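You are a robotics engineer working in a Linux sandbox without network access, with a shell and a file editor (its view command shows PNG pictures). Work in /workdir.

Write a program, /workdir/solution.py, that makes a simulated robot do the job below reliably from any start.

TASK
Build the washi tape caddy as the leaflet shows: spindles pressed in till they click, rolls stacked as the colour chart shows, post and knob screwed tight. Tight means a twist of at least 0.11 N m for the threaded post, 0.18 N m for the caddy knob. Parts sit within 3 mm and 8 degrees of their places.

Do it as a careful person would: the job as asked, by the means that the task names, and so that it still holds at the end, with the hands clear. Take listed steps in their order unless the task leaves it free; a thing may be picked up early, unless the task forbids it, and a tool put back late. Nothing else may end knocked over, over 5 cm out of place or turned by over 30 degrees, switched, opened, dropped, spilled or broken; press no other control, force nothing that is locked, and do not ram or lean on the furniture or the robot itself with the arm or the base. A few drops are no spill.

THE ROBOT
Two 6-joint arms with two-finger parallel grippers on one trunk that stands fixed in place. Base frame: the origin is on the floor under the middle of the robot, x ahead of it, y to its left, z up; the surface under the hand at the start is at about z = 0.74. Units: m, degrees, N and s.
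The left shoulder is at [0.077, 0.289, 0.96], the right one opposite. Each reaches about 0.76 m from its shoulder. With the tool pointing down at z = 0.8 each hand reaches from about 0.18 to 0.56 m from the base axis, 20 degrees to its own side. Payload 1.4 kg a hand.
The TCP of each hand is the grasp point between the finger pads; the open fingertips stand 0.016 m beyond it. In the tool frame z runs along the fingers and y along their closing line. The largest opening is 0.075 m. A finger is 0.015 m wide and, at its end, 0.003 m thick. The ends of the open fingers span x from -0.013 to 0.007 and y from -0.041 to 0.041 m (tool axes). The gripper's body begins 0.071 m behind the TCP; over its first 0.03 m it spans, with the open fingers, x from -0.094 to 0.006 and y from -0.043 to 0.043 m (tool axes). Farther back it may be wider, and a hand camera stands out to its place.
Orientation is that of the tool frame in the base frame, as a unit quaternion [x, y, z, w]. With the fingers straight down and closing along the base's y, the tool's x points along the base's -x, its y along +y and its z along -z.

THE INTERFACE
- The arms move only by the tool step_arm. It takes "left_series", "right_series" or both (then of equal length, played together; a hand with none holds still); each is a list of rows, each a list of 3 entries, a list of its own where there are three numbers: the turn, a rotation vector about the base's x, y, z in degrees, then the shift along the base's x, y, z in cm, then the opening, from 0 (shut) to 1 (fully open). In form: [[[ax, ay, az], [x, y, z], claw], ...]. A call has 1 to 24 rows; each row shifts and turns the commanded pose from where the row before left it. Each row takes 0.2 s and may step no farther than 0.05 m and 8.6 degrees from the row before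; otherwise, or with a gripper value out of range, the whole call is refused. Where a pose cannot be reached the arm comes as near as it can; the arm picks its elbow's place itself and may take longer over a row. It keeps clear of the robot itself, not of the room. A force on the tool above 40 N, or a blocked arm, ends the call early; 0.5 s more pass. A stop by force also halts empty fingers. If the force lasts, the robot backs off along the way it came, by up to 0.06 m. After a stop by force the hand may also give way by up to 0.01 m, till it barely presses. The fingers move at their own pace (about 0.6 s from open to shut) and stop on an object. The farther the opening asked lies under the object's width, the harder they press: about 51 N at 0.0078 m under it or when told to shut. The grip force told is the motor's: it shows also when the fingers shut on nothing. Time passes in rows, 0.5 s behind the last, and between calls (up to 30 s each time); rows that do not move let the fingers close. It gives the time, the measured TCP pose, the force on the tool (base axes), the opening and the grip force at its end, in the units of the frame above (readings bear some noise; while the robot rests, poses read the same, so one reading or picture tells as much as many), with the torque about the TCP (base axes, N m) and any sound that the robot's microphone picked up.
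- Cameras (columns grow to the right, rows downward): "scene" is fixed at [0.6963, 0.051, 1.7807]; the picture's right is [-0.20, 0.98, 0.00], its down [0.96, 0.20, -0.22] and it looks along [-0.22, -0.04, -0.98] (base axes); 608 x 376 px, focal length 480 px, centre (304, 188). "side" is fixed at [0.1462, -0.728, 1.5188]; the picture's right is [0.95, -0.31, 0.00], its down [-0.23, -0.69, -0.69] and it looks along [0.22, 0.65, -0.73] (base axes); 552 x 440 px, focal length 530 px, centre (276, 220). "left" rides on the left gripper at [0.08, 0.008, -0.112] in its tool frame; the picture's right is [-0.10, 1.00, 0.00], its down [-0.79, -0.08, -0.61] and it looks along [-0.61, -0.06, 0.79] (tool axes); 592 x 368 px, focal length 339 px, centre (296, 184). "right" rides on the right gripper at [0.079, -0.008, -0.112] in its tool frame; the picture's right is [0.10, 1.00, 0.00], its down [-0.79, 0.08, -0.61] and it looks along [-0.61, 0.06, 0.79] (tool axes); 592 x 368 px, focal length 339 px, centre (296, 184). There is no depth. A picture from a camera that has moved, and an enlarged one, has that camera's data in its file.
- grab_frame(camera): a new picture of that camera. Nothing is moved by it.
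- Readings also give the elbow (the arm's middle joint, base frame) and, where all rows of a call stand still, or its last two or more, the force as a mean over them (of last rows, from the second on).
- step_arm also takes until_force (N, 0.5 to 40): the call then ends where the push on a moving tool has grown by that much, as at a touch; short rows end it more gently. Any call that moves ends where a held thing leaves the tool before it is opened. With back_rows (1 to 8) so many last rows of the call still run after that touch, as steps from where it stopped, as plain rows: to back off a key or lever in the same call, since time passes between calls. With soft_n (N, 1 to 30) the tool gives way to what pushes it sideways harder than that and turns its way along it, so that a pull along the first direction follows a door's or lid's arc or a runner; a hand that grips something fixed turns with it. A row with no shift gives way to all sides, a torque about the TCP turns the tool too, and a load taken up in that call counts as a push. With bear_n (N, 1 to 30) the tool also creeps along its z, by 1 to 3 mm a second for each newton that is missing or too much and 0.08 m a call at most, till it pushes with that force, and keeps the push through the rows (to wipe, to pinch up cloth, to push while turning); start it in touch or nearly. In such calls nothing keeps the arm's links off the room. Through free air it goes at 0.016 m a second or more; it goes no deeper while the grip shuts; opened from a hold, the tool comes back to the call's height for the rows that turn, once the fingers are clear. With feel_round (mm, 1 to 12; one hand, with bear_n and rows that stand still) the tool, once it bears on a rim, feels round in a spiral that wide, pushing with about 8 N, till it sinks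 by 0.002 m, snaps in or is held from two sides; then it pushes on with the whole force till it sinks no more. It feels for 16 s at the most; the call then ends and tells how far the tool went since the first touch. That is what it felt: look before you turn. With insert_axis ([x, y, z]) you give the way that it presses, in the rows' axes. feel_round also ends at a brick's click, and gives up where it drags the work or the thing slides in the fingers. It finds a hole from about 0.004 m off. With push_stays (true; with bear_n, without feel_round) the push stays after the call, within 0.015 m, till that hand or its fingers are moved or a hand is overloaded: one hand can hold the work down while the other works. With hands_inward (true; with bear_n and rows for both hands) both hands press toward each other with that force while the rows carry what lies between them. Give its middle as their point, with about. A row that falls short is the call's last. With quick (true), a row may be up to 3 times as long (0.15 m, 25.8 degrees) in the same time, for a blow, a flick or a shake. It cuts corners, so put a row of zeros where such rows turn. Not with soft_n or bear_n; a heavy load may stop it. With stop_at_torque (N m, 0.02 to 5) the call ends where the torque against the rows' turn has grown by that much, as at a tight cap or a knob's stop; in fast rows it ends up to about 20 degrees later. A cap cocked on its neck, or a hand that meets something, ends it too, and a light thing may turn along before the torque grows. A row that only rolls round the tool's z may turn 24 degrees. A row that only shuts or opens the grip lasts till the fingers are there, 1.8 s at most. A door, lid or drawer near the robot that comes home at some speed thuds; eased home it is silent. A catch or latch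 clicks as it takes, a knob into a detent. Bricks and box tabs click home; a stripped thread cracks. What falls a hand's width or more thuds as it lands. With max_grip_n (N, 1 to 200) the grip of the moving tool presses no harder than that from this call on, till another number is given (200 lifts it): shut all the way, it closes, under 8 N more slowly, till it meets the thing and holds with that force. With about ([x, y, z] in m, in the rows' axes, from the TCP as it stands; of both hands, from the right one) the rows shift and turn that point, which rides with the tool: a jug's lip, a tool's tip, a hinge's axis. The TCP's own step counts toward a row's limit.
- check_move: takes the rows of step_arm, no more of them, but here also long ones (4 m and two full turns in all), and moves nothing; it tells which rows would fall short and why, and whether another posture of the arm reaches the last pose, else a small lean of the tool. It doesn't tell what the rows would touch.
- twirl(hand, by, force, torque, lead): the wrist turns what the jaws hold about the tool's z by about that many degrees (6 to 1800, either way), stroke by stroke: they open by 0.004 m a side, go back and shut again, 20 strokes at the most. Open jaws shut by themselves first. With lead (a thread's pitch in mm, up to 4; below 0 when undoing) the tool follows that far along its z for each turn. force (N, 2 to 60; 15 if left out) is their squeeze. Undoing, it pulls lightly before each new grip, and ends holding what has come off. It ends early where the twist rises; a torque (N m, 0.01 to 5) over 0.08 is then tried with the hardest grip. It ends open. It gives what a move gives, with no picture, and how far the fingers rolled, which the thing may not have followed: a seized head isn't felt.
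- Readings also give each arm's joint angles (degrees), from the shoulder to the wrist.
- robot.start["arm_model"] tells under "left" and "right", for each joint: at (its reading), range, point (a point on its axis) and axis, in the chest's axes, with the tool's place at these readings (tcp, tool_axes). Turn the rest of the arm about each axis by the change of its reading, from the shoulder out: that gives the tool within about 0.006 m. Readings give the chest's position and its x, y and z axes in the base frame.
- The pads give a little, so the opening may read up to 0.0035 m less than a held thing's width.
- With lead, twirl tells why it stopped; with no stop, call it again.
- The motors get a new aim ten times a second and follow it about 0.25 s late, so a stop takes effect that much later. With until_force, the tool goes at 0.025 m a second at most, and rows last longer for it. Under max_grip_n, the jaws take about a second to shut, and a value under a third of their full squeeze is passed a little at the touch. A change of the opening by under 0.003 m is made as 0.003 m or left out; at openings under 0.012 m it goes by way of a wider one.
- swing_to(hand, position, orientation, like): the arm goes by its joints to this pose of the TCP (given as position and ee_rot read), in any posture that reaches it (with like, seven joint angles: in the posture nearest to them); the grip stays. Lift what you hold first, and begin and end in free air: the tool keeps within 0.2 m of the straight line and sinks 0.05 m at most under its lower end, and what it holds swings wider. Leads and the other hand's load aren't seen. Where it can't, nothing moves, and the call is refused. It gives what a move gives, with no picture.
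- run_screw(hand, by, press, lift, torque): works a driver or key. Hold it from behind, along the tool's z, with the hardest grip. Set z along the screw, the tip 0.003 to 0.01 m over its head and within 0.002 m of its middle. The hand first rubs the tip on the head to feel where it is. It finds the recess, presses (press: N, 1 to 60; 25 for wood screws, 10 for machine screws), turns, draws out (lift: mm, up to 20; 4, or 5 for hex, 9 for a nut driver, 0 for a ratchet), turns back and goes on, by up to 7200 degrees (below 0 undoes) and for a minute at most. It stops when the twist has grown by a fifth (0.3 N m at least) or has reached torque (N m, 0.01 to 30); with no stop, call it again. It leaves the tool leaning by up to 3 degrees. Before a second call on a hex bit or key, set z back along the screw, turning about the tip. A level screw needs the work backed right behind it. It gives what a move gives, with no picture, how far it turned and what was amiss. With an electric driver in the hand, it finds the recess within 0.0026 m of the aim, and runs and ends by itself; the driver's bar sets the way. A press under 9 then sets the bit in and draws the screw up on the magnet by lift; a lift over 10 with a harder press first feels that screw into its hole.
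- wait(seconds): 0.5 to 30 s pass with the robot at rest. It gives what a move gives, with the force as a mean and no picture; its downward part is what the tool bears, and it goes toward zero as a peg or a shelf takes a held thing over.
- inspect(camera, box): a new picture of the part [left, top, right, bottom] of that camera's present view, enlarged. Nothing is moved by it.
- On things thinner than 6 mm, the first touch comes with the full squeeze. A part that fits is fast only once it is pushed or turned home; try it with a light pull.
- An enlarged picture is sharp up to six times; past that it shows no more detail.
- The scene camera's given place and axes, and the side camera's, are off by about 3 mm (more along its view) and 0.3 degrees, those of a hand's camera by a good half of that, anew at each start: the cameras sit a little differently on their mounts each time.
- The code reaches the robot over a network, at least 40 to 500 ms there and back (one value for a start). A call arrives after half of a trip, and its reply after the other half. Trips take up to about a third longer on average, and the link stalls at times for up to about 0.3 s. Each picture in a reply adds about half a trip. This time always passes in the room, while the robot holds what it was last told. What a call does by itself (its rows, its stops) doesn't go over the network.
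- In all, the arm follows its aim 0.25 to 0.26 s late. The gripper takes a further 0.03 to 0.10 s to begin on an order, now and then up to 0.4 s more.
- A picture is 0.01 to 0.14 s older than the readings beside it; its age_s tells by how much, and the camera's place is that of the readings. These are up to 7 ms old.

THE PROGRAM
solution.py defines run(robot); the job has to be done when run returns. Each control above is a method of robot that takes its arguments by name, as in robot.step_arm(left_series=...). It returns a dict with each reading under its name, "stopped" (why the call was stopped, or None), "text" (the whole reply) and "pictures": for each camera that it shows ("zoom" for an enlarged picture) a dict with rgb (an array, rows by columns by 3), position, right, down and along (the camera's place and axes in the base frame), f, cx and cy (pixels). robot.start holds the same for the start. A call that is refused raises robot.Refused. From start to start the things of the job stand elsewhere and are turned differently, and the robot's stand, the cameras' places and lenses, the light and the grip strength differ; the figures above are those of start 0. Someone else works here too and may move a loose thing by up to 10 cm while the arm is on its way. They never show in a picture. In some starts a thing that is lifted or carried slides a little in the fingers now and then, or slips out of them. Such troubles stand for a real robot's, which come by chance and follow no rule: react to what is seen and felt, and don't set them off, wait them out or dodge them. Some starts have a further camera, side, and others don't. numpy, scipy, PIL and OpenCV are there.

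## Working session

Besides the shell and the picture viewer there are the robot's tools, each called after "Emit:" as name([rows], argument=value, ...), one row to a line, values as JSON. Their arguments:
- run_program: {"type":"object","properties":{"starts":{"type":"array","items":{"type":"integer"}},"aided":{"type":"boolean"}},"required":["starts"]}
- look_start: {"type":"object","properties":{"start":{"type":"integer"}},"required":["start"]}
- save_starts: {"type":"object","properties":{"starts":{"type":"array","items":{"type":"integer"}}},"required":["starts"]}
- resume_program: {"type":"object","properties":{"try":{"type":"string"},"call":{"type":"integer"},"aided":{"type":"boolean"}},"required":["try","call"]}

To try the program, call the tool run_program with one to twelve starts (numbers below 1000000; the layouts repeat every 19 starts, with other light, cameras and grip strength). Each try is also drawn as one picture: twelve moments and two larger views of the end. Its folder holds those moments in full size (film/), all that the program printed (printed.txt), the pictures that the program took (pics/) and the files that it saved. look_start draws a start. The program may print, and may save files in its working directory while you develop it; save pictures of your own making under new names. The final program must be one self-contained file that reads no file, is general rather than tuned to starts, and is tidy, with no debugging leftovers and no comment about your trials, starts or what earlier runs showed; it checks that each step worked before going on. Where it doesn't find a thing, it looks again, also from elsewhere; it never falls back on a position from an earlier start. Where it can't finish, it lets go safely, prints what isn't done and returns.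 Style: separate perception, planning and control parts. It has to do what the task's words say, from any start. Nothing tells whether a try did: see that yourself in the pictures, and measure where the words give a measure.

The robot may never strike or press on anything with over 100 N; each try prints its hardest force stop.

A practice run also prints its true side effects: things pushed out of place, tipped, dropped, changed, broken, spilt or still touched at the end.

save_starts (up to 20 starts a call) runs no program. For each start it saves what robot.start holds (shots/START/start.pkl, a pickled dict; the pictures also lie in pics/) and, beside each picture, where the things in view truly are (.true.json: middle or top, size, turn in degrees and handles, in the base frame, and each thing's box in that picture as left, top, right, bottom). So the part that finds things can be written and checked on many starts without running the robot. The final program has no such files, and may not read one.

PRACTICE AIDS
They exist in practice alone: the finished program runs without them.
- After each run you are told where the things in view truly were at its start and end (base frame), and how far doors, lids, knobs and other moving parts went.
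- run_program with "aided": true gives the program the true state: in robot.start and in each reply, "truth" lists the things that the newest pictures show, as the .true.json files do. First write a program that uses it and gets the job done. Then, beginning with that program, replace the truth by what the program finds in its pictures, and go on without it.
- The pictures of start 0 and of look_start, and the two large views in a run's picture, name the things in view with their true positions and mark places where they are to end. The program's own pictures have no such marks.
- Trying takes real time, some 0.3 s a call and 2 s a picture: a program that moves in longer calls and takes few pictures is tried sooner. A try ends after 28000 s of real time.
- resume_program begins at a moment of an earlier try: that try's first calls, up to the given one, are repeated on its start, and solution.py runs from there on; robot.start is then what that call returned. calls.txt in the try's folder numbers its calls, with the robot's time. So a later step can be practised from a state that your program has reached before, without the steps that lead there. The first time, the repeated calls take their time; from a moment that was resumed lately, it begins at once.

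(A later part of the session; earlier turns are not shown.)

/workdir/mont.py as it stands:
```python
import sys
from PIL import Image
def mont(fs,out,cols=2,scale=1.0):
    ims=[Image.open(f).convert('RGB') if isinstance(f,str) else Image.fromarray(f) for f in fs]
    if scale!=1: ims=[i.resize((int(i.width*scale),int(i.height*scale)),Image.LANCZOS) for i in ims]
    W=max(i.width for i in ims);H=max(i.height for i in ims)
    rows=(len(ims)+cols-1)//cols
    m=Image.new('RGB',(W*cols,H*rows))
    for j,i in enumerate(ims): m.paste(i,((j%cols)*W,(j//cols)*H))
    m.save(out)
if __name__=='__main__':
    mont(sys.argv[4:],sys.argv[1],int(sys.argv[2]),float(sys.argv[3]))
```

```bash
cd /workdir && cat src/50_plan.py src/60_arm.py
```

```text
# ======================================================================================
# PLANNING
# ======================================================================================

def room(balls, obstacles):
    """The least gap between the things about and each set of balls (x, y, z, radius).

    The surfaces that parts rest on count as a little farther: fingertips have to go near them.
    """
    flat = balls.reshape(-1, 4)
    gaps = np.minimum(flat[:, 2] - flat[:, 3] - TABLE_HEIGHT + 2 * MM, 0.03)
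    for part in obstacles:
        near = np.flatnonzero(((flat[:, :3] - part.middle) ** 2).sum(1) < (part.shape.extent + 0.03 + flat[:, 3]) ** 2)
        if len(near):
            allowance = 2 * MM * (part.shape in (MAT, CHART, BASE)) - 6 * MM * (part.shape in (BENCH, LEAFLET))
            gaps[near] = np.minimum(gaps[near], part.gap(flat[near, :3]) - flat[near, 3] + allowance)
    return gaps.reshape(balls.shape[:-1]).min(-1)


def placed(poses, balls):
    """Balls in the tool's frame, at each of the tool's poses."""
    points = balls[:, :3] @ np.swapaxes(poses[..., :3, :3], -1, -2) + poses[..., None, :3, 3]
    return np.concatenate([points, np.broadcast_to(balls[:, 3:], points.shape[:-1] + (1,))], -1)


def raised(poses, height):
    poses = poses.copy()
    poses[..., 2, 3] += height
    return poses


def spins(angles):
    """Turns about z, as poses."""
    return np.array([frame(rotation=turn(Z * angle)) for angle in angles])


class Grasps:
    """The ways to hold a shape, as poses of the tool in the shape's frame.

    Each may be turned about the shape's axis by any of the turns, which changes nothing
    for the shape.
    """

    def __init__(self, shape, width, squeeze, points, pad, leans, floor=-100, turns=36, slides=(0,), screws=False):
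        """points: (x, z, cost) on the shape, which meet the fingers at the tool's z = pad; all in MM.

        The fingertips stay above the height floor of the shape. It may be let go short of its
        goal by any of the slides.
        """
        self.width, self.squeeze, self.screws = width * MM, squeeze, screws
        self.turns = spins(np.arange(turns) * 2 * np.pi / turns)
        self.releases = np.concatenate([raised(self.turns, slide * MM) for slide in slides])
        tips = np.array([(-7, 0, 16), (5.5, 0, 16)]) * MM
        holds, costs = [], []
        for (x, z, cost), lean in itertools.product(points, leans):
            hold = frame(np.array([x, 0, z]) * MM, tool_turn(0, lean * DEG)) @ frame(np.array([1, 0, -pad]) * MM)
            hold = raised(hold, max(floor * MM - apply(hold, tips)[:, 2].min(), 0))
            if (shape.gap(apply(hold, Gripper.BULK[:, :3])) - Gripper.BULK[:, 3]).min() > 0:
                holds.append(frame(rotation=turn(Z * np.pi * (x < 0))) @ hold)
                costs.append(cost + abs(lean) / 100 + 0.6 * (screws and abs(lean) > 50))
        self.holds, self.costs = np.array(holds), np.array(costs)


ALL_ROUND = [*range(-135, -44, 10), *range(0, 76, 5), *range(85, 136, 10)]
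GRASPS = {
    ROLL: Grasps(ROLL, 40, 15, [(0, 9, 0), (0, 12.5, 0.6)], 9, range(-30, 56, 5), floor=2, slides=(0, 14, 28)),
    SPINDLE: Grasps(SPINDLE, 23, 45, [(0, 44, 0), (0, 54, 0.3), (0, 33, 0.1), (0, 22, 0.6)], 9, ALL_ROUND),
    POST: Grasps(POST, 20, 45, [(0, 48, 0), (0, 34, 0.4)], 10, ALL_ROUND, screws=True),
    KNOB: Grasps(KNOB, 32, 45, [(0, 22, 0)], 7, ALL_ROUND, screws=True),
    PLATE: Grasps(PLATE, 32, 30, [(32, 4, 0), (-32, 4, 0), (43, 4, 0.4), (-43, 4, 0.4)], 10, range(-30, 56, 5),
                  floor=-2.5, turns=3),
}


class Stances:
    """The poses from which one arm can hold a part where it is, and what each costs."""

    LEAST_SLACK, LEAST_ROOM, EASY = 2.5 * DEG, 3 * MM, 2.5

    def __init__(self, calibration, part, obstacles, lift, margin, holds=None, turns=None):
        """The hand comes down by lift, its fingers open by margin on each side of the part."""
        grasps = GRASPS[part.shape]
        holds, turns = grasps.holds if holds is None else holds, grasps.turns if turns is None else turns
        self.poses = part.pose @ turns[None] @ holds[:, None]
        self.costs, self.surcharges = np.full(self.poses.shape[:2], np.inf), np.zeros(len(holds))
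        usable = np.flatnonzero((abs(self.poses[..., 2, 1]) < 0.45) & (self.poses[..., 2, 2] < -0.2))
        poses = self.poses.reshape(-1, 4, 4)[usable]
        slack = np.min([calibration.slack(calibration.joints(raised(poses, height))) for height in (0, lift)], axis=0)
        usable, poses, slack = (values[slack > self.LEAST_SLACK] for values in (usable, poses, slack))
        if len(usable):
            obstacles = [other for other in obstacles if length(other.middle - part.middle) < 0.27 + other.shape.extent]
            gaps = room(placed(poses, Gripper.balls(grasps.width + 2 * margin)), obstacles)
            cramped = np.minimum(1.5 * np.exp(-(gaps - self.LEAST_ROOM) / (2.5 * MM)), 100)
            self.costs.flat[usable] = cramped + 3 * np.exp(-slack / (6 * DEG)) + (poses[:, 2, 1] / 0.3) ** 2
            self.costs += turns[:, 2, 3] / (10 * MM)

    @property
    def best(self):
        """For each hold, the cost of its best turn."""
        return self.costs.min(1) + self.surcharges

    def pose(self, hold):
        return self.poses[hold, self.costs[hold].argmin()]


class Transfer:
    """How one hand takes a part to a goal: the tool's pose at the part, and what it all costs."""

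    def __init__(self, hand, pick, goal, cost):
        self.hand, self.pick, self.goal, self.cost = hand, pick, goal, cost


class Planner:
    """Chooses hands, grasps and ways among the things of a scene."""

    PICK_LIFT, PICK_MARGIN, PLACE_MARGIN = 45 * MM, 6 * MM, 3 * MM
    FAIR_COST, RELAY_COST, WORST_COST = 5.0, 1.5, 40.0
    SIDE_LIMIT = 0.63

    def __init__(self, scene, calibrations):
        self.scene, self.calibrations = scene, calibrations
        self.fixtures, self.lookouts, self.idlers = [ROBOT_BENCH], {}, {}

    def take_stock(self):
        """Notes what stays on the table for good, and where each arm waits while the other works."""
        self.fixtures = [ROBOT_BENCH, leaflet_behind(self.scene.the(MAT))]
        self.fixtures += [Part(POST_PIN, post.pose) for post in self.scene.all(POST)]
        self.fixtures += [Part(PLATE_RISER, plate.pose) for plate in self.scene.all(PLATE)]
        for hand, other in zip(HANDS, HANDS[::-1]):
            linkage = self.calibrations[hand].linkage
            self.lookouts[hand] = joints = self.lookout(hand, self.scene.the(BASE).pose[:3, 3] + Z * 0.04)
            balls = np.r_[linkage.balls(joints), placed(linkage.tool(joints), Gripper.balls(0.05)[::3])]
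            self.idlers[other] = Part(Cluster(balls + [0, 0, 0, 0.04]), np.eye(4))

    def obstacles(self, *but):
        return [part for part in self.scene.parts if part not in but] + self.fixtures

    def picks(self, part, but):
        return {hand: Stances(calibration, part, self.obstacles(but) + [self.idlers[hand]], self.PICK_LIFT, self.PICK_MARGIN)
                for hand, calibration in self.calibrations.items()}

    def places(self, hand, part, goal, lift, holds=None):
        grasps = GRASPS[part.shape]
        stances = Stances(self.calibrations[hand], part.at(goal), self.obstacles(part), lift, self.PLACE_MARGIN,
                          holds, grasps.releases)
        if grasps.screws:
            stances.surcharges = np.maximum(30 / ((stances.costs < Stances.EASY).sum(1) + 0.5) - 2, 0)
        return stances

    def stroke(self, hand, part, hold):
        """The tool's poses for turning a part clockwise, as far as the arm can follow; hold is in its frame."""
        angles = np.arange(120, -121, -4) * DEG
        stances = Stances(self.calibrations[hand], part, self.obstacles(part), 12 * MM, self.PICK_MARGIN,
                          hold[None], spins(angles))
        middle = len(angles) // 2
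        limit = max(Stances.EASY, stances.costs[0, middle] + 0.5)
        blocked = np.r_[-1, np.flatnonzero(stances.costs[0] > limit), len(angles)]
        first, last = blocked[blocked < middle].max() + 1, blocked[blocked > middle].min()
        return stances.poses[0, first:last], middle - first

    def way_out(self, hand, pose, height):
        """Where open fingers go to leave an upright part: upwards, and backwards if the arm is too short."""
        calibration, back = self.calibrations[hand], np.cross(Z, pose[:3, 1])
        back *= np.sign(back @ (calibration.linkage.origin - pose[:3, 3]))
        poses = np.array([shifted(pose, height * (Z + share * back)) for share in (0, 0.25, 0.5, 0.8)])
        return poses[np.minimum(calibration.slack(calibration.joints(poses)), Stances.LEAST_SLACK).argmax()]

    def choose(self, parts, goal, lift):
        """The part that is easiest to bring to the goal, and its next move."""
        part, transfer = min(((part, self.transfer(part, goal, lift, False)) for part in parts), key=lambda pair: pair[1].cost)
        if transfer.cost > self.FAIR_COST:
            return min(((part, self.transfer(part, goal, lift, True)) for part in parts), key=lambda pair: pair[1].cost)
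        return part, transfer

    def transfer(self, part, goal, lift, relay):
        """The next move of a part: to its goal, or with relay to a place from which it can get there."""
        costs = GRASPS[part.shape].costs
        picks = self.picks(part, part)
        places = {hand: self.places(hand, part, goal, lift) for hand in HANDS}

        def cheapest(first, second):
            totals = {hand: first[hand].best + second[hand].best + costs for hand in HANDS}
            hand = min(HANDS, key=lambda hand: totals[hand].min())
            return hand, first[hand].pose(totals[hand].argmin()), totals[hand].min()

        hand, pick, cost = cheapest(picks, places)
        best = Transfer(hand, pick, goal, cost)
        if relay:
            least = sum(min((ends[hand].best + costs).min() for hand in HANDS) for ends in (picks, places))
            for stop in self.stops(part):
                between = self.picks(part.at(stop), part)
                hand, pick, there = cheapest(picks, between)
                onward = cheapest(between, places)[2]
                if onward < self.FAIR_COST or onward < cost / 2:
                    total = max(there, onward) + self.RELAY_COST
                    best = min(best, Transfer(hand, pick, stop, total), key=lambda transfer: transfer.cost)
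                if best.cost < max(self.FAIR_COST, least):
                    break
        return best

    def stops(self, part):
        """Poses in which a part may be set down on the mat, the roomiest first."""
        mat, shape = self.scene.the(MAT), part.shape
        others = [other for other in self.obstacles(part) if other.shape not in (MAT, CHART)]
        spots = np.array([(x, y, mat.pose[2, 3] + 8 * MM)
                          for x in np.arange(0.27, 0.6, 0.015) for y in np.arange(-0.3, 0.301, 0.015)])
        gaps = np.min([other.gap(spots) for other in others], axis=0)
        rim = np.min(MAT.size[:2] / 2 - abs(apply(inverse(mat.pose), spots)[:, :2]), axis=1)
        merits = np.minimum(gaps - shape.extent, 0.03) - 0.1 * np.linalg.norm(spots[:, :2] - [0.4, 0], axis=1)
        merits[(gaps < 0.6 * shape.extent + 8 * MM) | (rim < 0.5 * shape.extent + 6 * MM)] = -np.inf
        lying = shape is SPINDLE or (shape is POST and part.axis[2] < 0.5)
        for _ in range(10):
            spot = spots[merits.argmax()]
            if np.isfinite(merits.max()):
                ways = (90, 12) if lying else (0, 4, 120) if shape is PLATE else (0,)
                for pose in resting_poses(shape, *ways):
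                    pose = shifted(pose, np.r_[spot[:2], mat.pose[2, 3] - TopView.LEVEL])
                    skin = apply(pose, shape.skin(6 * MM))
                    if min(other.gap(skin).min() for other in others) > 8 * MM:
                        yield pose
            merits[np.linalg.norm(spots - spot, axis=1) < 0.05] = -np.inf

    def route(self, hand, start, goal, balls, obstacles):
        """Joint readings from start to goal: straight where there is room, else in an arch."""
        calibration, share = self.calibrations[hand], np.linspace(0, 1, 81)[:, None]
        linkage, routes = calibration.linkage, []
        low, high = np.minimum(linkage.LOWEST + 3 * DEG, np.minimum(start, goal)), linkage.HIGHEST - 3 * DEG
        high = np.maximum(high, np.maximum(start, goal))
        arches = [(rise, way) for rise in (6, 12, 19, 28) for way in ((0, -1, 0, 0.5, 0, 0), (0, -1.6, 1, 0.5, 0, 0))]
        for rise, way in [(0, np.zeros(6)), *arches]:
            eased = share * share * (3 - 2 * share)
            joints = start + eased * (goal - start) + np.sin(np.pi * share).clip(0) ** 0.8 * rise * DEG * np.array(way)
            joints = np.clip(joints, low, high)
            poses = calibration.stand @ linkage.tool(joints[::2] + calibration.offsets)
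            gaps = np.minimum(room(placed(poses, balls), obstacles), room(linkage.balls(joints[::2] + calibration.offsets), obstacles))
            gaps = np.minimum(gaps, self.SIDE_LIMIT - abs(poses[:, 1, 3]))
            gone = np.r_[0, np.cumsum(np.linalg.norm(np.diff(poses[:, :3, 3], axis=0), axis=1))]
            needed = np.minimum(np.minimum(gaps[0] + 0.25 * gone, gaps[-1] + 0.25 * (gone[-1] - gone)), 27 * MM) - 2 * MM
            routes.append(((gaps - needed).min(), joints))
            if routes[-1][0] >= 0:
                break
        return max(routes, key=lambda route: route[0])[1]

    def parking(self, hand):
        """Joint readings at which the arm is out of the scene camera's way."""
        linkage = self.calibrations[hand].linkage
        yaw = 95 * DEG * np.sign(linkage.origin[1])
        return linkage.joints(frame(np.r_[(linkage.origin + 0.17 * heading(yaw))[:2], 1.0], tool_turn(yaw, 0)))

    def lookout(self, hand, target):
        """Joint readings at which the hand's camera watches a place from the arm's own side."""
        calibration = self.calibrations[hand]
        side, poses = np.sign(calibration.linkage.origin[1]), []
        for x, z in itertools.product(np.arange(0.2, 0.52, 0.03), (1.0, 1.04)):
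            eye = np.array([x, side * np.clip(side * target[1] + 0.48, 0.44, 0.55), z])
            sight = target - eye
            lean = angle_between(sight, -Z) - 30 * DEG
            rotation = tool_turn(bearing(sight), lean)
            poses.append(frame(eye - rotation @ calibration.camera[:3, 3], rotation))
        poses = np.array(poses)
        joints = calibration.joints(poses)
        merits = np.minimum(calibration.slack(joints), 12 * DEG) + 0.2 * poses[:, 0, 3]
        return joints[merits.argmax()]

    def calibration_stances(self, hand, count):
        """Joint readings, as unlike as may be, at which the hand's camera sees the parts from above."""
        calibration, base = self.calibrations[hand], self.scene.the(BASE).pose[:3, 3]
        side = np.sign(calibration.linkage.origin[1])
        grid = itertools.product(np.arange(0.25, base[0] + 0.04, 0.05), np.arange(-0.14, 0.43, 0.08), (0.92, 0.96),
                                 np.arange(-150, 151, 30) * DEG, np.arange(-30, 51, 20) * DEG)
        poses = np.array([frame((x, side * y, z), tool_turn(yaw, lean)) for x, y, z, yaw, lean in grid])
        joints = calibration.linkage.joints(poses)
        eyes, sights = poses[:, :3] @ np.r_[calibration.camera[:3, 3], 1], poses[:, :3, :3] @ [-0.4, 0, 0.92]
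        hits = eyes + sights * (base[2] - eyes[:, 2:]) / np.minimum(sights[:, 2:], -0.01) - base
        joints = joints[(calibration.linkage.slack(joints) > 10 * DEG) & (sights[:, 2] < -0.3)
                        & (eyes[:, 0] < base[0] + 0.1) & (abs(hits[:, 0] + 0.05) < 0.15) & (abs(hits[:, 1]) < 0.3)]
        scaled = joints / [1, 0.7, 0.7, 0.7, 0.8, 1.4]
        chosen = [np.linalg.norm(scaled - scaled.mean(0), axis=1).argmin()]
        while len(chosen) < count:
            chosen.append(np.linalg.norm(scaled[:, None] - scaled[chosen], axis=2).min(1).argmax())
        return joints[chosen]


# ======================================================================================
# CONTROL
# ======================================================================================

class Mishap(Exception):
    """Something went otherwise than planned; the step may be tried anew."""


class Link:
    """The robot, and the last thing that it told."""

    def __init__(self, robot):
        self.robot, self.reply, self.lenses = robot, robot.start, robot.start["pictures"]
        self.clicked = False

    def call(self, control, **arguments):
        self.reply = getattr(self.robot, control)(**arguments)
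        self.clicked |= "click" in self.reply["text"]
        return self.reply

    def picture(self, camera, pose=None, points=None):
        """A new picture; enlarged round the points, if any are given, for a camera at that pose."""
        if points is not None:
            whole = View(self.lenses[camera], pose)
            pixels = whole.project(points).clip(0, whole.size)
            low, high = pixels.min(0), pixels.max(0)
            size = whole.size * max(((high - low) / whole.size).max(), 1 / 6)
            if size[0] < 0.85 * whole.size[0]:
                return self.enlarged(camera, np.clip((low + high - size) / 2, 0, whole.size - size), size)
        return self.robot.grab_frame(camera=camera)["pictures"][camera]

    def enlarged(self, camera, corner, size):
        box = np.r_[corner, corner + size - 1e-6].tolist()
        return self.robot.inspect(camera=camera, box=box)["pictures"]["zoom"]

    def scene_views(self, region):
        """The scene camera's view of a region of the table, in tiles of about a millimetre a pixel."""
        whole = View(self.lenses["scene"])
        corners = np.array([(x, y, TopView.LEVEL) for x, y in itertools.product(*np.transpose(region))])
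        pixels = whole.project(corners).clip(0, whole.size)
        zoom = np.clip(np.ceil(whole.local(corners.mean(0))[2] / whole.focal / (0.9 * MM)), 1, 6)
        size, low, high = whole.size / zoom, pixels.min(0), pixels.max(0)
        counts = np.clip(np.ceil((high - low) / size - 0.1), 1, zoom).astype(int)
        first = np.clip(np.round((low + high - counts * size) / 2 * zoom) / zoom, 0, whole.size - counts * size)
        return [View(self.enlarged("scene", first + size * index, size)) for index in np.ndindex(*counts)]


class Arm:
    """Moves one arm by true poses. drift is the error that its calibration leaves where it now is."""

    PACE, TURN_PACE, MOST_ROWS = 0.045, 8.2 * DEG, 24

    def __init__(self, link, hand):
        self.link, self.hand = link, hand
        shoulder = link.reply["arm_model"][hand]["point"][0]
        self.linkage = Linkage(np.array(link.reply["chest position"]) + [*shoulder[:2], 0])
        self.calibration = Calibration(self.linkage, inverse(self.read) @ View.told_pose(link.lenses[hand]))
        self.drift, self.asked = np.eye(4), self.opening
        self.held, self.grip = None, None

    def told(self, name):
        return self.link.reply[f"{self.hand}_{name}"]

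    @property
    def read(self):
        return frame(self.told("position"), Rotation.from_quat(self.told("ee_rot")).as_matrix())

    @property
    def joints(self):
        return self.linkage.joints(self.read)

    @property
    def pose(self):
        return self.drift @ self.calibration.true(self.read)

    @property
    def opening(self):
        return self.told("grip_width")

    @property
    def gripper(self):
        return Gripper(self.pose, self.opening)

    @property
    def links(self):
        return Part(Cluster(self.linkage.balls(self.joints + self.calibration.offsets)), self.calibration.stand)

    def joints_at(self, poses):
        joints = self.calibration.joints(inverse(self.drift) @ poses)
        if np.isnan(joints).any():
            raise Mishap(f"the {self.hand} arm is too short")
        return joints

    def look(self, points=None):
        """A view through the hand's camera, enlarged round the points."""
        picture = self.link.picture(self.hand, self.pose @ self.calibration.camera, points)
        return View(picture, self.pose @ self.calibration.camera)

    def row(self, step=np.zeros(6)):
        claw = float(np.clip(self.asked / Gripper.FULL_OPENING, 0, 1))
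        return [(step[:3] / DEG).tolist(), (step[3:] * 100).tolist(), claw]

    def send(self, rows, **options):
        """Plays rows, and tells why they ended early, if they did."""
        for first in range(0, len(rows), self.MOST_ROWS):
            reply = self.link.call("step_arm", **{f"{self.hand}_series": rows[first:first + self.MOST_ROWS]}, **options)
            if self.held:
                self.held.pose = self.pose @ self.grip
            if reply["stopped"]:
                return reply["stopped"]
        return None

    def rows_along(self, joints, pace=PACE, ease=0.25):
        """Rows that follow a path of joint readings, slower at its ends."""
        poses = self.linkage.tool(joints)
        turns = Rotation.from_matrix(poses[1:, :3, :3] @ np.swapaxes(poses[:-1, :3, :3], 1, 2)).magnitude()
        shifts = np.linalg.norm(np.diff(poses[:, :3, 3], axis=0), axis=1)
        effort = np.r_[0, np.cumsum(np.maximum(shifts / pace, turns / self.TURN_PACE))]
        share = np.linspace(0, 1, 2 + int((1 + ease) * effort[-1]))
        share -= ease * np.sin(2 * np.pi * share) / (2 * np.pi)
        poses = self.linkage.tool(np.transpose([np.interp(share * effort[-1], effort, joint) for joint in joints.T]))
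        return [self.row(difference(pose, last)) for last, pose in zip(poses, poses[1:])]

    def rows_through(self, goals, pace=PACE, start=None, ease=0.25):
        """Rows that go straight from pose to pose."""
        poses = [self.pose if start is None else start]
        for goal in goals:
            step, last = difference(goal, poses[-1]), poses[-1]
            poses += [stepped(last, share * step) for share in np.linspace(0.1, 1, 10)]
        return self.rows_along(self.joints_at(np.array(poses)), pace, ease)

    def play(self, rows):
        stopped = self.send(rows + [self.row()])
        if stopped:
            raise Mishap(f"the {self.hand} arm was stopped: {stopped}")

    def move(self, *goals, pace=PACE):
        self.play(self.rows_through(goals, pace))

    def sink(self, depth):
        """Lowers the pose that the arm aims at; on something fixed that makes it press."""
        count = 1 + int(abs(depth) / (4 * MM))
        self.play([self.row(np.r_[np.zeros(5), -depth / count])] * count)

    def settle(self, goal, tolerance):
        """Makes up what the soft joints leave a move short of its goal; for use in free air."""
        for _ in range(3):
            miss = difference(goal, self.pose)
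            if length(miss[3:]) < tolerance and length(miss[:3]) * 0.05 < tolerance:
                break
            self.move(stepped(self.pose, 0.8 * miss))

    def open(self, width):
        self.asked, self.held = width, None
        self.send([self.row()])

    def shut(self, squeeze):
        self.asked = 0.0
        self.send([self.row()] * 2, max_grip_n=squeeze)
```

```bash
cd /workdir && cat src/70_work.py src/80_job.py
```

```text
class Workbench:
    """Both arms and what they know of the table: looks, picks things up and brings them to their places."""

    CALIBRATION_VIEWS = 7
    ARM_DOUBT = spread(0.4, 2.5)
    SEEN = 0.4

    def __init__(self, robot):
        self.link, self.scene, self.assembly = Link(robot), Scene(), []
        self.arms = {hand: Arm(self.link, hand) for hand in HANDS}
        self.planner = Planner(self.scene, {hand: arm.calibration for hand, arm in self.arms.items()})

    def other(self, arm):
        return self.arms[HANDS[arm.hand == HANDS[0]]]

    @property
    def base(self):
        return self.assembly[0]

    def loose(self, shape, colour=None):
        return [part for part in self.scene.all(shape) if part not in self.assembly and part.colour == colour]

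    def blockers(self, *but):
        """All that may stand between a camera and the parts that it looks at."""
        parts = [part for part in self.scene.parts if part not in but and part.shape not in (MAT, CHART)]
        return parts + [blocker for arm in self.arms.values() for blocker in (arm.gripper, arm.links)]

    # ---- Getting about

    def travel(self, arm, joints, opening=None):
        """Takes an arm to joint readings, clear of the things on the table."""
        balls = Gripper.balls(round(max(arm.opening, opening or 0), 3))
        if arm.held:
            skin = apply(arm.grip, arm.held.shape.skin(12 * MM))
            balls = np.r_[balls, np.c_[skin, np.zeros(len(skin))]]
        idle = self.other(arm)
        obstacles = self.planner.obstacles(arm.held) + [idle.links, Part(Cluster(Gripper.BULK), idle.pose)]
        route = self.planner.route(arm.hand, arm.joints, joints, balls, obstacles)
        arm.drift, arm.asked = np.eye(4), arm.asked if opening is None else opening
        arm.play(arm.rows_along(route))

    def rest(self, arm, joints):
        if length(joints - arm.joints) > 4 * DEG:
            self.travel(arm, joints)

    def travel_to(self, arm, pose, opening=None):
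        self.rest(self.other(arm), self.planner.lookouts[self.other(arm).hand])
        arm.drift = np.eye(4)
        self.travel(arm, arm.joints_at(pose), opening)

    def park(self):
        for arm in self.arms.values():
            self.rest(arm, self.planner.parking(arm.hand))

    # ---- Looking

    def survey(self):
        self.park()
        views = self.link.scene_views(Search.WORKSPACE)
        Search(self.scene, views, self.arm_blockers()).run(Search.USUAL)
        return views

    def arm_blockers(self):
        return self.blockers(*self.scene.parts)

    def calibrate(self, arm):
        """Learns how the arm truly stands, from its camera's views of the known parts."""
        calibration, views = arm.calibration, []
        calibration.see_fingers(self.link.lenses[arm.hand], self.link.robot.start[f"{arm.hand}_grip_width"])
        stances = list(self.planner.calibration_stances(arm.hand, self.CALIBRATION_VIEWS))
        joints = stances[0]
        while stances:
            stances.sort(key=lambda stance: abs(stance - joints).max())
            joints = stances.pop(0)
            self.travel(arm, joints)
            picture = self.link.picture(arm.hand)
            read = View.told_pose(picture) @ inverse(calibration.told_camera)
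            calibration.see_fingers(picture, arm.opening)
            view, blockers = View(picture, arm.pose @ calibration.camera), [arm.gripper, ROBOT_BENCH]
            for wide in (False, True)[calibration.doubt(read) > DEG:]:
                camera, fit = locate_camera(self.scene.parts, view, blockers, wide)
                if fit.support > 0.5:
                    break
            if fit.support > 0.4:
                calibration.learn(read, camera, fit)
                views.append((View(picture, camera), Gripper(camera @ inverse(calibration.camera), arm.opening)))
        self.travel(arm, self.planner.parking(arm.hand))
        return views

    def anchor(self, arm, view, parts, doubt, reach=7 * MM):
        """Corrects an arm's drift, and its view, by the sight of parts that stand still."""
        fit = fit_edges(parts, [view], parts[0].middle, doubt, reach, self.blockers(*parts))
        if fit.support > self.SEEN:
            arm.drift, view.pose = inverse(fit.motion) @ arm.drift, inverse(fit.motion) @ view.pose
            if arm.held:
                arm.held.pose = arm.pose @ arm.grip
        return fit

    def see_assembly(self):
        """Follows the base, which is loose, in the scene camera."""
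        view = View(self.link.picture("scene", None, bounds(self.assembly, 0.02)))
        fit = fit_edges(self.assembly, [view], self.base.pose[:3, 3], spread([0.02, 0.02, 4], [5, 5, 0.05]), 8 * MM,
                        self.blockers(*self.assembly))
        note("assembly", fit)
        if fit.support > self.SEEN:
            for part in self.assembly:
                part.pose = fit.motion @ part.pose

    def side_view(self, arm, part):
        """The other hand's view of a part at the assembly."""
        watcher = self.other(arm)
        view = watcher.look(np.r_[bounds([part], 6 * MM), bounds([self.base], 5 * MM)])
        fit = self.anchor(watcher, view, self.assembly, spread([0.3, 0.3, 2], 4), 8 * MM)
        note("  side", fit)
        return view

    def see_held(self, arm):
        """Finds how the held part stands to the assembly.

        The hand's own camera tells it across the fingers, the other hand's along them.
        """
        part, axes = arm.held, arm.pose[:3, :3]
        view = arm.look(np.r_[bounds([part], 6 * MM), bounds([self.base], 2 * MM)])
        note("  own", self.anchor(arm, view, self.assembly, self.ARM_DOUBT))
        supports = []
        for view, doubt in ((view, spread((0.5, 1.5, 0.5), (1.5, 0.4, 1.5), axes)),
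                            (self.side_view(arm, part), spread((0.2, 2, 0.2), (2, 0.1, 2), axes))):
            fit = fit_edges([part], [view], apply(arm.pose, Z * 9 * MM), doubt, 4 * MM, self.blockers(part))
            note("  grip", fit)
            supports.append(fit.support)
            if fit.support > self.SEEN:
                part.pose = fit.motion @ part.pose
                arm.grip = inverse(arm.pose) @ part.pose
        if max(supports) < self.SEEN:
            raise Mishap(f"the {part.name} is not seen in the hand")

    def see_seated(self, arm, part, seat, play):
        """How far above its seat a part stands; play is how far aside it may be, in MM."""
        view = self.side_view(arm, part)
        guess = part.at(frame(np.r_[seat[:2, 3], part.pose[2, 3]], seat[:3, :3]))
        fit = fit_edges([guess], [view], guess.middle, spread([play, play, 0.3], [play, play, 3]), 4 * MM, self.blockers(part))
        note("  seated", fit, (apply(fit.motion, guess.pose[:3, 3]) - seat[:3, 3]) / MM)
        if fit.support < self.SEEN:
            return np.inf
        part.pose = fit.motion @ guess.pose
        return part.pose[2, 3] - seat[2, 3]

    # ---- Picking up and setting down

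    def pick(self, part, transfer):
        """Takes up a part; None if it is not quite where the transfer expects it."""
        arm, grasps = self.arms[transfer.hand], GRASPS[part.shape]
        hover = raised(transfer.pick, Planner.PICK_LIFT)
        self.travel_to(arm, hover, grasps.width + 2 * Planner.PICK_MARGIN)
        view = arm.look(bounds([part], 0.025))
        lying = abs(part.axis[2]) < 0.5
        fit = fit_edges([part], [view], part.middle, self.ARM_DOUBT + rest_doubt(part, 6 if lying else 1.5),
                        (12 if lying else 7) * MM, self.blockers(part))
        note("pick", part.name, arm.hand, transfer.cost, fit)
        if fit.support < self.SEEN:
            raise Mishap(f"the {part.name} is not where it was")
        if length(fit.pivot - part.middle) > 8 * MM:
            part.pose = self.scene.settled(part.at(fit.motion @ part.pose)).pose
            return None
        arm.drift = inverse(fit.motion) @ arm.drift
        arm.move(raised(transfer.pick, 0.7 * Planner.PICK_LIFT), raised(transfer.pick, 0.5 * MM), pace=0.015)
        arm.settle(transfer.pick, 1.2 * MM)
        arm.shut(grasps.squeeze)
        note("shut", arm.opening, arm.told("grasp_force"), dif(arm.pose, transfer.pick))
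        if not -4 * MM < arm.opening - grasps.width < 2 * MM:
            raise Mishap(f"the fingers did not close on the {part.name}")
        miss = inverse(transfer.pick) @ arm.pose
        arm.held, arm.grip = part, frame(-miss[:3, 3] * [1, 0, 1]) @ inverse(transfer.pick) @ part.pose
        arm.move(raised(arm.pose, Planner.PICK_LIFT), pace=0.02)
        return arm

    def set_down(self, arm, pose):
        """Lays the held part on the mat."""
        part = arm.held
        stances = Stances(arm.calibration, part.at(pose), self.planner.obstacles(part) + [self.planner.idlers[arm.hand]],
                          Planner.PICK_LIFT, Planner.PICK_MARGIN, inverse(arm.grip)[None])
        if not np.isfinite(stances.best[0]):
            raise Mishap(f"the {part.name} can't be laid down there")
        down = stances.pose(0)
        self.travel_to(arm, raised(down, 25 * MM))
        arm.move(raised(down, -3 * MM), pace=0.008)
        part.pose = self.scene.settled(part.at(frame(part.middle) @ frame(-apply(pose, part.shape.middle)) @ pose)).pose
        self.let_go(arm, raised(down, Planner.PICK_LIFT), Planner.PICK_MARGIN)

    def let_go(self, arm, retreat, margin):
        arm.open(GRASPS[arm.held.shape].width + 2 * margin)
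        arm.move(retreat, pace=0.02)

    def fetch(self, choices, seat, lift):
        """Takes up the handiest of some parts in a grasp that suits the seat, by way of the mat if need be."""
        for _ in range(6):
            goal = self.base.pose @ seat
            part, transfer = self.planner.choose(choices, goal, lift)
            if transfer.cost > Planner.WORST_COST:
                raise Mishap(f"no hand can get at the {part.name}")
            arm, choices = self.pick(part, transfer), [part]
            if arm and transfer.goal is goal:
                return arm
            if arm:
                self.set_down(arm, transfer.goal)
        raise Mishap(f"the {choices[0].name} could not be taken up")

    def present(self, arm, seat, entry, tolerance):
        """Brings the held part in line with its seat, just over the height entry where it meets it.

        Gives the pose in which the part is to be let go.
        """
        part = arm.held
        self.see_assembly()
        goal = self.base.pose @ seat
        stances = self.planner.places(arm.hand, part, goal, entry + 10 * MM, inverse(arm.grip)[None])
        note("place", stances.best[0], "lean", angle_between(stances.pose(0)[:3, 2], -Z) / DEG)
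        if stances.best[0] > Planner.WORST_COST:
            raise Mishap(f"the {part.name} sits badly in the hand")
        release = stances.pose(0) @ arm.grip
        over = raised(release, goal[2, 3] + entry + 3 * MM - release[2, 3])
        self.travel_to(arm, raised(over @ inverse(arm.grip), 7 * MM))
        for count in range(6):
            self.see_held(arm)
            miss = difference(over, part.pose)
            note("align", miss / UN)
            if length(miss[3:5]) < tolerance * (1 + count / 8) and length(miss[:3]) < 1.5 * DEG and abs(miss[5]) < 2.5 * MM:
                break
            arm.move(stepped(arm.pose, difference(over @ inverse(arm.grip), arm.pose) * (0.8 if count else 1)))
        return release


def note(*words):
    pass


class Job:
    """The steps of the leaflet."""

    ATTEMPTS = 5

    def __init__(self, robot):
        self.bench, self.chart, self.done = Workbench(robot), None, 0

    def steps(self):
        sockets = {stack: frame(heading(angle) * SOCKET_RADIUS) for stack, angle in SOCKETS.items()}
        steps = [("post", POST, None, np.eye(4), self.screw_on)]
        steps += [(f"{stack} spindle", SPINDLE, None, socket, self.press_in) for stack, socket in sockets.items()]
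        steps += [(f"{colour} roll", ROLL, colour, raised(socket, level * ROLL_HEIGHT), self.slide_on)
                  for stack, socket in sockets.items() for level, colour in enumerate(self.chart[stack])]
        return steps + [("plate", PLATE, None, frame(Z * POST_HEIGHT), self.slide_on),
                        ("knob", KNOB, None, frame(Z * (POST_HEIGHT + PLATE.thickness)), self.screw_on)]

    def prepare(self):
        bench = self.bench
        views = bench.survey()
        self.chart = read_chart(bench.scene, views, bench.arm_blockers())
        base = bench.scene.the(BASE)
        base.pose = frame(base.pose[:3, 3], turn(Z * wrap(bearing(base.pose[:3, 0]), 120 * DEG)))
        bench.assembly = [base]
        bench.planner.take_stock()
        note("parts", len(bench.scene.parts), self.chart)
        for arm in bench.arms.values():
            note("calibration", len(bench.calibrate(arm)), arm.calibration.offsets / DEG)
        bench.planner.take_stock()

    def work(self):
        for name, shape, colour, seat, fit in self.steps()[self.done:]:
            for _ in range(self.ATTEMPTS):
                try:
                    note("STEP", name, self.bench.link.reply["time"])
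                    self.step(shape, colour, seat, fit)
                    break
                except Mishap as mishap:
                    note("MISHAP", mishap)
                    self.recover()
            else:
                return
            self.done += 1
            ckpt(self, self.done)
        self.bench.park()

    def step(self, shape, colour, seat, fit):
        bench = self.bench
        entry = {POST: STUD_HEIGHT, SPINDLE: PEG_LENGTH, ROLL: 74 * MM - seat[2, 3], PLATE: 16 * MM, KNOB: 8 * MM}[shape]
        tolerance = {POST: 1.0, SPINDLE: 0.7, ROLL: 1.6, PLATE: 0.9, KNOB: 1.0}[shape] * MM
        arm = next((arm for arm in bench.arms.values() if arm.held), None)
        if arm is None:
            if not bench.loose(shape, colour):
                raise Mishap("it is not found")
            arm = bench.fetch(bench.loose(shape, colour), seat, entry + 10 * MM)
        part = arm.held
        release = bench.present(arm, seat, entry, tolerance)
        fit(arm, release, bench.base.pose[2, 3] + seat[2, 3], entry)
        bench.assembly.append(part)

    def lower(self, arm, release, height):
        """Lowers the held part straight down to a height; tells how far it fell short."""
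        arm.move(raised(arm.pose, height - arm.held.pose[2, 3]), pace=0.006)
        short = arm.held.pose[2, 3] - height
        note("lower", short / MM, dif(arm.held.pose, release)[3:5], arm.told("wrist_force"))
        return short

    def slide_on(self, arm, release, level, entry):
        bench, part = self.bench, arm.held
        above = raised(release @ inverse(arm.grip), level + entry + 10 * MM - release[2, 3])
        if self.lower(arm, release, max(level + entry - 20 * MM, release[2, 3] - 1.5 * MM)) > 5 * MM:
            raise Mishap(f"the {part.name} did not go on")
        if part.pose[2, 3] > release[2, 3] + 3 * MM:
            arm.move(raised(release @ inverse(arm.grip), -0.5 * MM), pace=0.012)
            note("slid", dif(part.pose, release), arm.told("wrist_force"))
            if part.pose[2, 3] > release[2, 3] + 5 * MM:
                raise Mishap(f"the {part.name} stuck on its way down")
        bench.let_go(arm, above, Planner.PLACE_MARGIN)
        part.pose = seat = raised(release, level - release[2, 3])
        if abs(bench.see_seated(arm, part, seat, 1.0)) > 2 * MM:
            note("WARN not seated")
            part.pose = seat

    def press_in(self, arm, release, level, entry):
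        bench, part = self.bench, arm.held
        bench.link.clicked = False
        if self.lower(arm, release, level + 2 * MM) > 5.5 * MM:
            bench.see_seated(arm, part, release, 1.0)
            raise Mishap("the peg did not find its socket")
        depth = 0.0
        while not bench.link.clicked and depth < 0.06 and arm.told("wrist_force")[2] < 30:
            arm.sink(4 * MM)
            depth += 4 * MM
            note("press", depth / MM, dif(part.pose, release), arm.told("wrist_force"), arm.told("torque"))
        arm.sink(2 * MM - depth)
        note("eased", dif(part.pose, release), arm.told("wrist_force"))
        bench.let_go(arm, bench.planner.way_out(arm.hand, arm.pose, 35 * MM), Planner.PICK_MARGIN)
        part.pose = release
        if abs(bench.see_seated(arm, part, release, 0.2)) > 1 * MM:
            note("WARN not seated")
        part.pose = release

    def screw_on(self, arm, release, level, entry):
        bench, part = self.bench, arm.held
        grasps, torque = GRASPS[part.shape], {POST: 0.2, KNOB: 0.3}[part.shape]
        self.lower(arm, release, level)
        height = bench.see_seated(arm, part, release, 0.3)
        if height > entry - 2 * MM:
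            raise Mishap(f"the {part.name} did not find its stud")
        part.pose = raised(release, height)
        poses, now = bench.planner.stroke(arm.hand, part, inverse(arm.grip))
        note("stroke", len(poses) * 4, now * 4)
        arm.held = None
        arm.send(arm.rows_through(poses[now + 1:], start=poses[now], ease=0.1))
        arm.sink(-3 * MM)
        stops = 0
        for count in range(30):
            arm.asked = grasps.width + 2 * Planner.PICK_MARGIN
            back = poses[:1 + int(np.argmin([length(difference(pose, arm.pose)[:3]) for pose in poses]))][::-1]
            arm.play([arm.row()] + arm.rows_through(back, ease=0.1))
            arm.asked = 0.0
            push = arm.row(np.r_[np.zeros(5), -3 * MM])
            stopped = arm.send([arm.row(), push] + arm.rows_through(poses[1:], start=poses[0], ease=0.1),
                               max_grip_n=grasps.squeeze, stop_at_torque=torque)
            note("turned", count, dif(arm.pose, poses[0])[2], arm.opening, arm.told("wrist_force"), arm.told("torque"))
            if stopped:
                height = bench.see_seated(arm, part, release, 0.3)
                stops += height < 0.9 * MM
                if stops == 2:
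                    break
        ladder(self, arm, poses, part, release)
        arm.open(grasps.width + 2 * Planner.PICK_MARGIN)
        here = int(np.argmin([length(difference(pose, arm.pose)[:3]) for pose in poses]))
        way = poses[here:now + 1] if here < now else poses[now:here + 1][::-1]
        arm.move(*way, bench.planner.way_out(arm.hand, poses[now], 40 * MM), pace=0.02)
        part.pose = release

    def recover(self):
        bench = self.bench
        for arm in bench.arms.values():
            if arm.held and abs(arm.opening - GRASPS[arm.held.shape].width) > 5 * MM:
                arm.held = None
            if not arm.held and arm.asked == 0:
                arm.open(min(arm.opening + 12 * MM, Gripper.FULL_OPENING))
            if arm.pose[2, 3] < 0.9:
                arm.move(raised(arm.pose, 30 * MM), pace=0.01)
        if not any(arm.held for arm in bench.arms.values()):
            bench.park()
            bench.scene.parts = [part for part in bench.scene.parts if part in bench.assembly or part.shape in (MAT, CHART, RACK)]
            bench.see_assembly()
            bench.survey()
```

```bash
cd /workdir && cat x_dev.py x_3.py mock.py replay.py
```

```text
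# ---------------- dev harness
import pickle, io, traceback, time, os, sys
np.set_printoptions(precision=2, suppress=True, linewidth=200)
SHAPES = {s.name: s for s in (MAT, CHART, BASE, RACK, PLATE, ROLL, POST, SPINDLE, KNOB, BENCH, LEAFLET)}
class Rec:
    def __init__(s, robot, first=0):
        s.robot, s.start, s.Refused, s.log, s.n = robot, robot.start, robot.Refused, [('start', {}, s.pack(robot.start))], first
    def pack(s, r):
        r = dict(r); r['pictures'] = {k: dict(p, rgb=cv2.imencode('.png', np.ascontiguousarray(p['rgb']), [cv2.IMWRITE_PNG_COMPRESSION, 1])[1]) for k, p in (r.get('pictures') or {}).items()}; return r
    def __getattr__(s, name):
        def f(**a):
            s.n += 1; r = getattr(s.robot, name)(**a); s.log.append((name, a, s.pack(r)))
            extra = [l for l in r['text'].split('\n') if not l.startswith(('time', 'left_', 'right_', 'chest', 'left joints', 'right joints'))]
            if name not in ('grab_frame', 'inspect') and (extra or r['stopped']): LOG.write(f'   [{s.n}] {r["stopped"]} {extra}\n')
            return r
        return f
LOG = io.StringIO(); REC = None
def fmt(w):
    if isinstance(w, Fit): return f'sup={w.support:.2f}/{w.seen} d={dif(w.motion @ frame(apply(inverse(w.motion), w.pivot)), frame(apply(inverse(w.motion), w.pivot)))} sd={np.sqrt(np.diag(w.covariance)) / UN}'
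    if isinstance(w, float): return f'{w:.4g}'
    return str(w)
UN = np.r_[[DEG] * 3, [MM] * 3]
def dif(a, b): return difference(a, b) / UN
def note(*words): LOG.write(f'[{REC.n if REC else 0}] ' + ' '.join(map(fmt, words)) + '\n')
class Pk(pickle.Pickler):
    def persistent_id(s, o):
        if isinstance(o, Rec): return 'robot'
        if isinstance(o, Shape) and SHAPES.get(o.name) is o: return o.name
    def reducer_override(s, o):
        if isinstance(o, type) and globals().get(o.__name__) is o and o.__module__ == Pk.__module__: return eval, (f'__import__("builtins").DEVG["{o.__name__}"]',)
        return NotImplemented
class Un(pickle.Unpickler):
    def persistent_load(s, i): return REC if i == 'robot' else SHAPES[i]
import builtins; builtins.DEVG = globals()
def ckpt(obj, name):
    if getattr(REC.robot, 'replay', False) is not True:
        Pk(open(f'ck_{name}.pkl', 'wb')).dump((REC.n, obj))
    note('CKPT', name, 'cpu', time.process_time())
def load(path):
    REC.n, obj = Un(open(path, 'rb')).load(); return obj
def run(robot):
    global REC
    REC = Rec(robot)
    try: experiment(REC)
    except Exception: print(traceback.format_exc()[-900:])
    finally:
        if getattr(robot, 'replay', False) is not True:
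            pickle.dump(REC.log, open('record.pkl', 'wb')); open('notes.txt', 'w').write(LOG.getvalue())
        print('calls', REC.n, 'cpu', round(time.process_time()))
def which(robot):
    import glob
    p = np.array(robot.start['pictures']['scene']['position'])
    for f in glob.glob('/workdir/shots/*/start.pkl'):
        if length(np.array(pickle.load(open(f, 'rb'))['pictures']['scene']['position']) - p) < 1e-4: return int(f.split('/')[-2])
    return -1
class Finished(BaseException): pass
def ladder(J, arm, poses, part, release):
    if not ((ID in (4, 6) and part.shape is POST) or (ID in (3, 7) and part.shape is KNOB)): return
    grasps = GRASPS[part.shape]
    def truth():
        return [(t['name'], t.get('turn'), t.get('turned')) for t in (J.bench.link.reply.get('truth') or []) if 'post' in t.get('name', '') or 'knob' in t.get('name', '')]
    for torque, push in ((0.2, 3), (0.3, 3), (0.3, 10), (0.45, 10), (0.6, 15), (0.8, 15), (1.2, 15)):
        arm.asked = grasps.width + 2 * Planner.PICK_MARGIN
        back = poses[:1 + int(np.argmin([length(difference(pose, arm.pose)[:3]) for pose in poses]))][::-1]
        arm.play([arm.row()] + arm.rows_through(back, ease=0.1))
        arm.shut(grasps.squeeze); arm.sink(push * MM); p0 = arm.pose
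        note('LADDER', torque, push, arm.told('wrist_force'), arm.told('torque'))
        rows = [arm.rows_through([b], start=a, ease=0)[0] for a, b in zip(poses, poses[1:13])]
        for k in range(3):
            stopped = arm.send(rows[4 * k:4 * k + 4], stop_at_torque=torque) if torque == 1.2 else arm.send(rows, stop_at_torque=torque)
            note('  rolled', dif(arm.pose, p0), stopped, arm.told('wrist_force'), arm.told('torque'))
            if stopped or torque != 1.2: break
        if not stopped: arm.sink(-push * MM)
        J.bench.see_seated(arm, part, release, 0.3); J.bench.see_assembly()
        note('  truth', J.bench.link.robot.log[-1][2].get('truth') and [t for t in J.bench.link.robot.log[-1][2]['truth'] if 'post' in str(t)[:60] or 'knob' in str(t)[:60]])
    arm.open(0.05); arm.move(raised(arm.pose, 0.03))
    raise Finished
def experiment(robot):
    global ID
    ID = which(robot) if getattr(robot.robot, 'replay', False) is not True else -1
    J = Job(robot); J.prepare(); ckpt(J, 0)
    try: J.work()
    except Finished: pass
    print('done', J.done, [l for l in LOG.getvalue().split('\n') if 'MISHAP' in l or 'WARN' in l][:8])
"""kinematic mock: perception is stubbed, catches exceptions and planning failures"""
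from replay import *
import time,traceback
from scipy.spatial.transform import Rotation as Ro
def mock(i,extra,verbose=False):
    G=program(*extra); frame,MM=G['frame'],.001
    st=pickle.load(open(f'/workdir/shots/{i}/start.pkl','rb')); M=pickle.load(open('/workdir/tmp/maps.pkl','rb'))[i]
    class R:
        replay=True; Refused=Exception; start=st
        def __init__(s):
            s.p={h:frame(st[h+'_position'],Ro.from_quat(st[h+'_ee_rot']).as_matrix()) for h in G['HANDS']}; s.w=dict(left=.075,right=.075); s.t=0; s.pics=0; s.n=0; s.turned=0
        def reply(s,stopped=None,text=''):
            r=dict(st,stopped=stopped,text=text,pictures={},time=round(s.t,1))
            for h,p in s.p.items(): r.update({h+'_position':p[:3,3].tolist(),h+'_ee_rot':Ro.from_matrix(p[:3,:3]).as_quat().tolist(),h+'_grip_width':s.w[h],h+'_wrist_force':[0,0,0],h+'_mean force':[0,0,0]})
            return r
        def step_arm(s,**a):
            stopped=None; n=0
            for h in G['HANDS']:
                rows=a.get(h+'_series')
                if rows is None: continue
                assert 1<=len(rows)<=24; n=len(rows)
                for t,d,c in rows:
                    assert np.linalg.norm(t)<=8.6 and np.linalg.norm(d)<=5 and 0<=c<=1,(t,d,c)
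                    s.p[h]=G['stepped'](s.p[h],np.r_[np.radians(t),np.array(d)/100]); w=c*.075
                    L=G['Linkage']([.06,.3 if h=='left' else -.3,.96]); sl=L.slack(L.joints(s.p[h]))
                    if sl<-.01: print('  out of range',h,np.degrees(L.joints(s.p[h])).round(),[f.name for f in traceback.extract_stack() if 'src' in f.filename][-5:-2],[l for l in G['LOG'].getvalue().split('\n') if 'STEP' in l][-1:])
                    if c==0: w=G['CUR'][0]
                    if abs(w-s.w[h])>.002: s.t+=.4
                    s.w[h]=w
                    if 'stop_at_torque' in a:
                        s.turned+=abs(t[2])
                        if s.turned>1500: stopped='the torque grew'; break
            s.t+=.2*n+.8; return s.reply(stopped,'click')
        def grab_frame(s,camera): s.pics+=1; p=st['pictures'][camera]; return dict(s.reply(),pictures={camera:p,'zoom':p})
        def inspect(s,camera,box):
            p=st['pictures'][camera]; assert box[0]>=0 and box[1]>=0 and box[2]<=p['rgb'].shape[1] and box[3]<=p['rgb'].shape[0],box
            return s.grab_frame(camera)
    r=R(); G['CUR']=[0]; W=G['Workbench']
    G['fit_edges']=lambda parts,views,pivot,doubt,reach,blockers=(),start=None: G['Fit'](np.eye(4),pivot,doubt,.9,100)
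    def run(self,wanted):
        if not self.scene.parts:
            self.scene.parts=[G['Part'](G['SHAPES'][n],p,c) for n,p,c in M]
            if not self.scene.all(G['POST']): self.scene.parts.append(G['Part'](G['POST'],G['shifted'](frame(self.scene.the(G['BASE']).pose[:3,3]),[.07,-.135,-.0175])))
    G['Search'].run=run; W.calibrate=lambda s,a:[]
    G['read_chart']=lambda *a:{'back':['black','brown','grey','white'],'left':['red','orange','yellow','pink'],'right':['purple','blue','teal','green']}
    pick=W.pick
    def p2(s,part,T): G['CUR'][0]=G['GRASPS'][part.shape].width-.001; r.turned=0; return pick(s,part,T)
    W.pick=p2; W.see_seated=lambda s,arm,part,seat,play:0.
    route=G['Planner'].route
    def r2(s,hand,start,goal,balls,obs):
        J=route(s,hand,start,goal,balls,obs); c=s.calibrations[hand]; g=G['room'](G['placed'](c.linkage.tool(J),balls),obs)
        if g.min()<min(g[0],g[-1],.012)-.001: print('  tight route',hand,np.round([g[0],g.min(),g[-1]],3))
        return J
    G['Planner'].route=r2
    t=time.time(); G['run'](r); L=G['LOG'].getvalue().split('\n')
    print(i,'sim',round(r.t),'pics',r.pics,[l for l in L if 'MISHAP' in l][:3],sum('STEP' in l for l in L),flush=True)
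    if verbose: print('\n'.join(l[:100] for l in L if any(k in l for k in ('STEP','pick','place','stroke'))))
if __name__=='__main__':
    for i in sys.argv[2:]: mock(int(i),sys.argv[1].split(','),len(sys.argv)==3)
"""usage: from replay import *; G=program('x_1.py'); play(G,'runs/009_start0')"""
import os; os.environ['OMP_NUM_THREADS']='1'; os.environ['OPENBLAS_NUM_THREADS']='1'
import glob,pickle,cv2,numpy as np,sys
from mont import mont
def unpack(r): return dict(r,pictures={k:dict(p,rgb=cv2.imdecode(p['rgb'],1)) for k,p in r['pictures'].items()})
class End(BaseException): pass
class Replay:
    replay=True; Refused=type('Refused',(Exception,),{})
    def __init__(s,folder,skip=0,stop=10**9): s.log=pickle.load(open(folder+'/record.pkl','rb')); s.k=skip; s.stop=stop; s.start=unpack(s.log[0][2])
    def __getattr__(s,name):
        def f(**a):
            s.k+=1
            if s.k>=min(len(s.log),s.stop): raise End('end of record')
            if s.log[s.k][0]!=name and {name,s.log[s.k][0]}!={'inspect','grab_frame'}: raise End(f'diverged at {s.k}: {name} vs {s.log[s.k][0]}')
            r=unpack(s.log[s.k][2])
            if r['pictures']: p=list(r['pictures'].values())[0]; r['pictures']={'zoom':p,a['camera']:p}
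            return r
        return f
def program(*extra):
    G={'__name__':'solution'}
    for f in sorted(glob.glob('/workdir/src/[0-9]*.py'))+['/workdir/x_dev.py',*extra]: exec(compile(open(f).read(),f,'exec'),G)
    return G
def watch(G):
    """records every edge fit as (call, view copy, parts after, blockers, fit)"""
    fits=[]; inner=G['fit_edges']
    def fe(parts,views,pivot,doubt,reach,blockers=(),start=None):
        f=inner(parts,views,pivot,doubt,reach,blockers,start); import copy
        fits.append((G['REC'].n,[copy.copy(v) for v in views],[p.at(f.motion@p.pose) for p in parts],[copy.copy(b) for b in blockers],f)); return f
    G['fit_edges']=fe; return fits
def overlay(G,item,k=0):
    n,views,parts,blockers,f=item; v=views[k]; im=v.rgb.copy(); rows=G['visible_edges'](parts,v.eye,blockers); rows=rows[v.shows(rows[:,:3])]
    for u in v.project(rows[:,:3]): cv2.circle(im,(int(u[0]),int(u[1])),1,(0,255,255),-1)
    cv2.putText(im,f'{n} {parts[0].name} {f.support:.2f}',(4,16),0,.55,(255,0,0),2); return im
def play(G,folder,**k):
    try: G['run'](Replay(folder,**k))
    except End as e: print(e)
```

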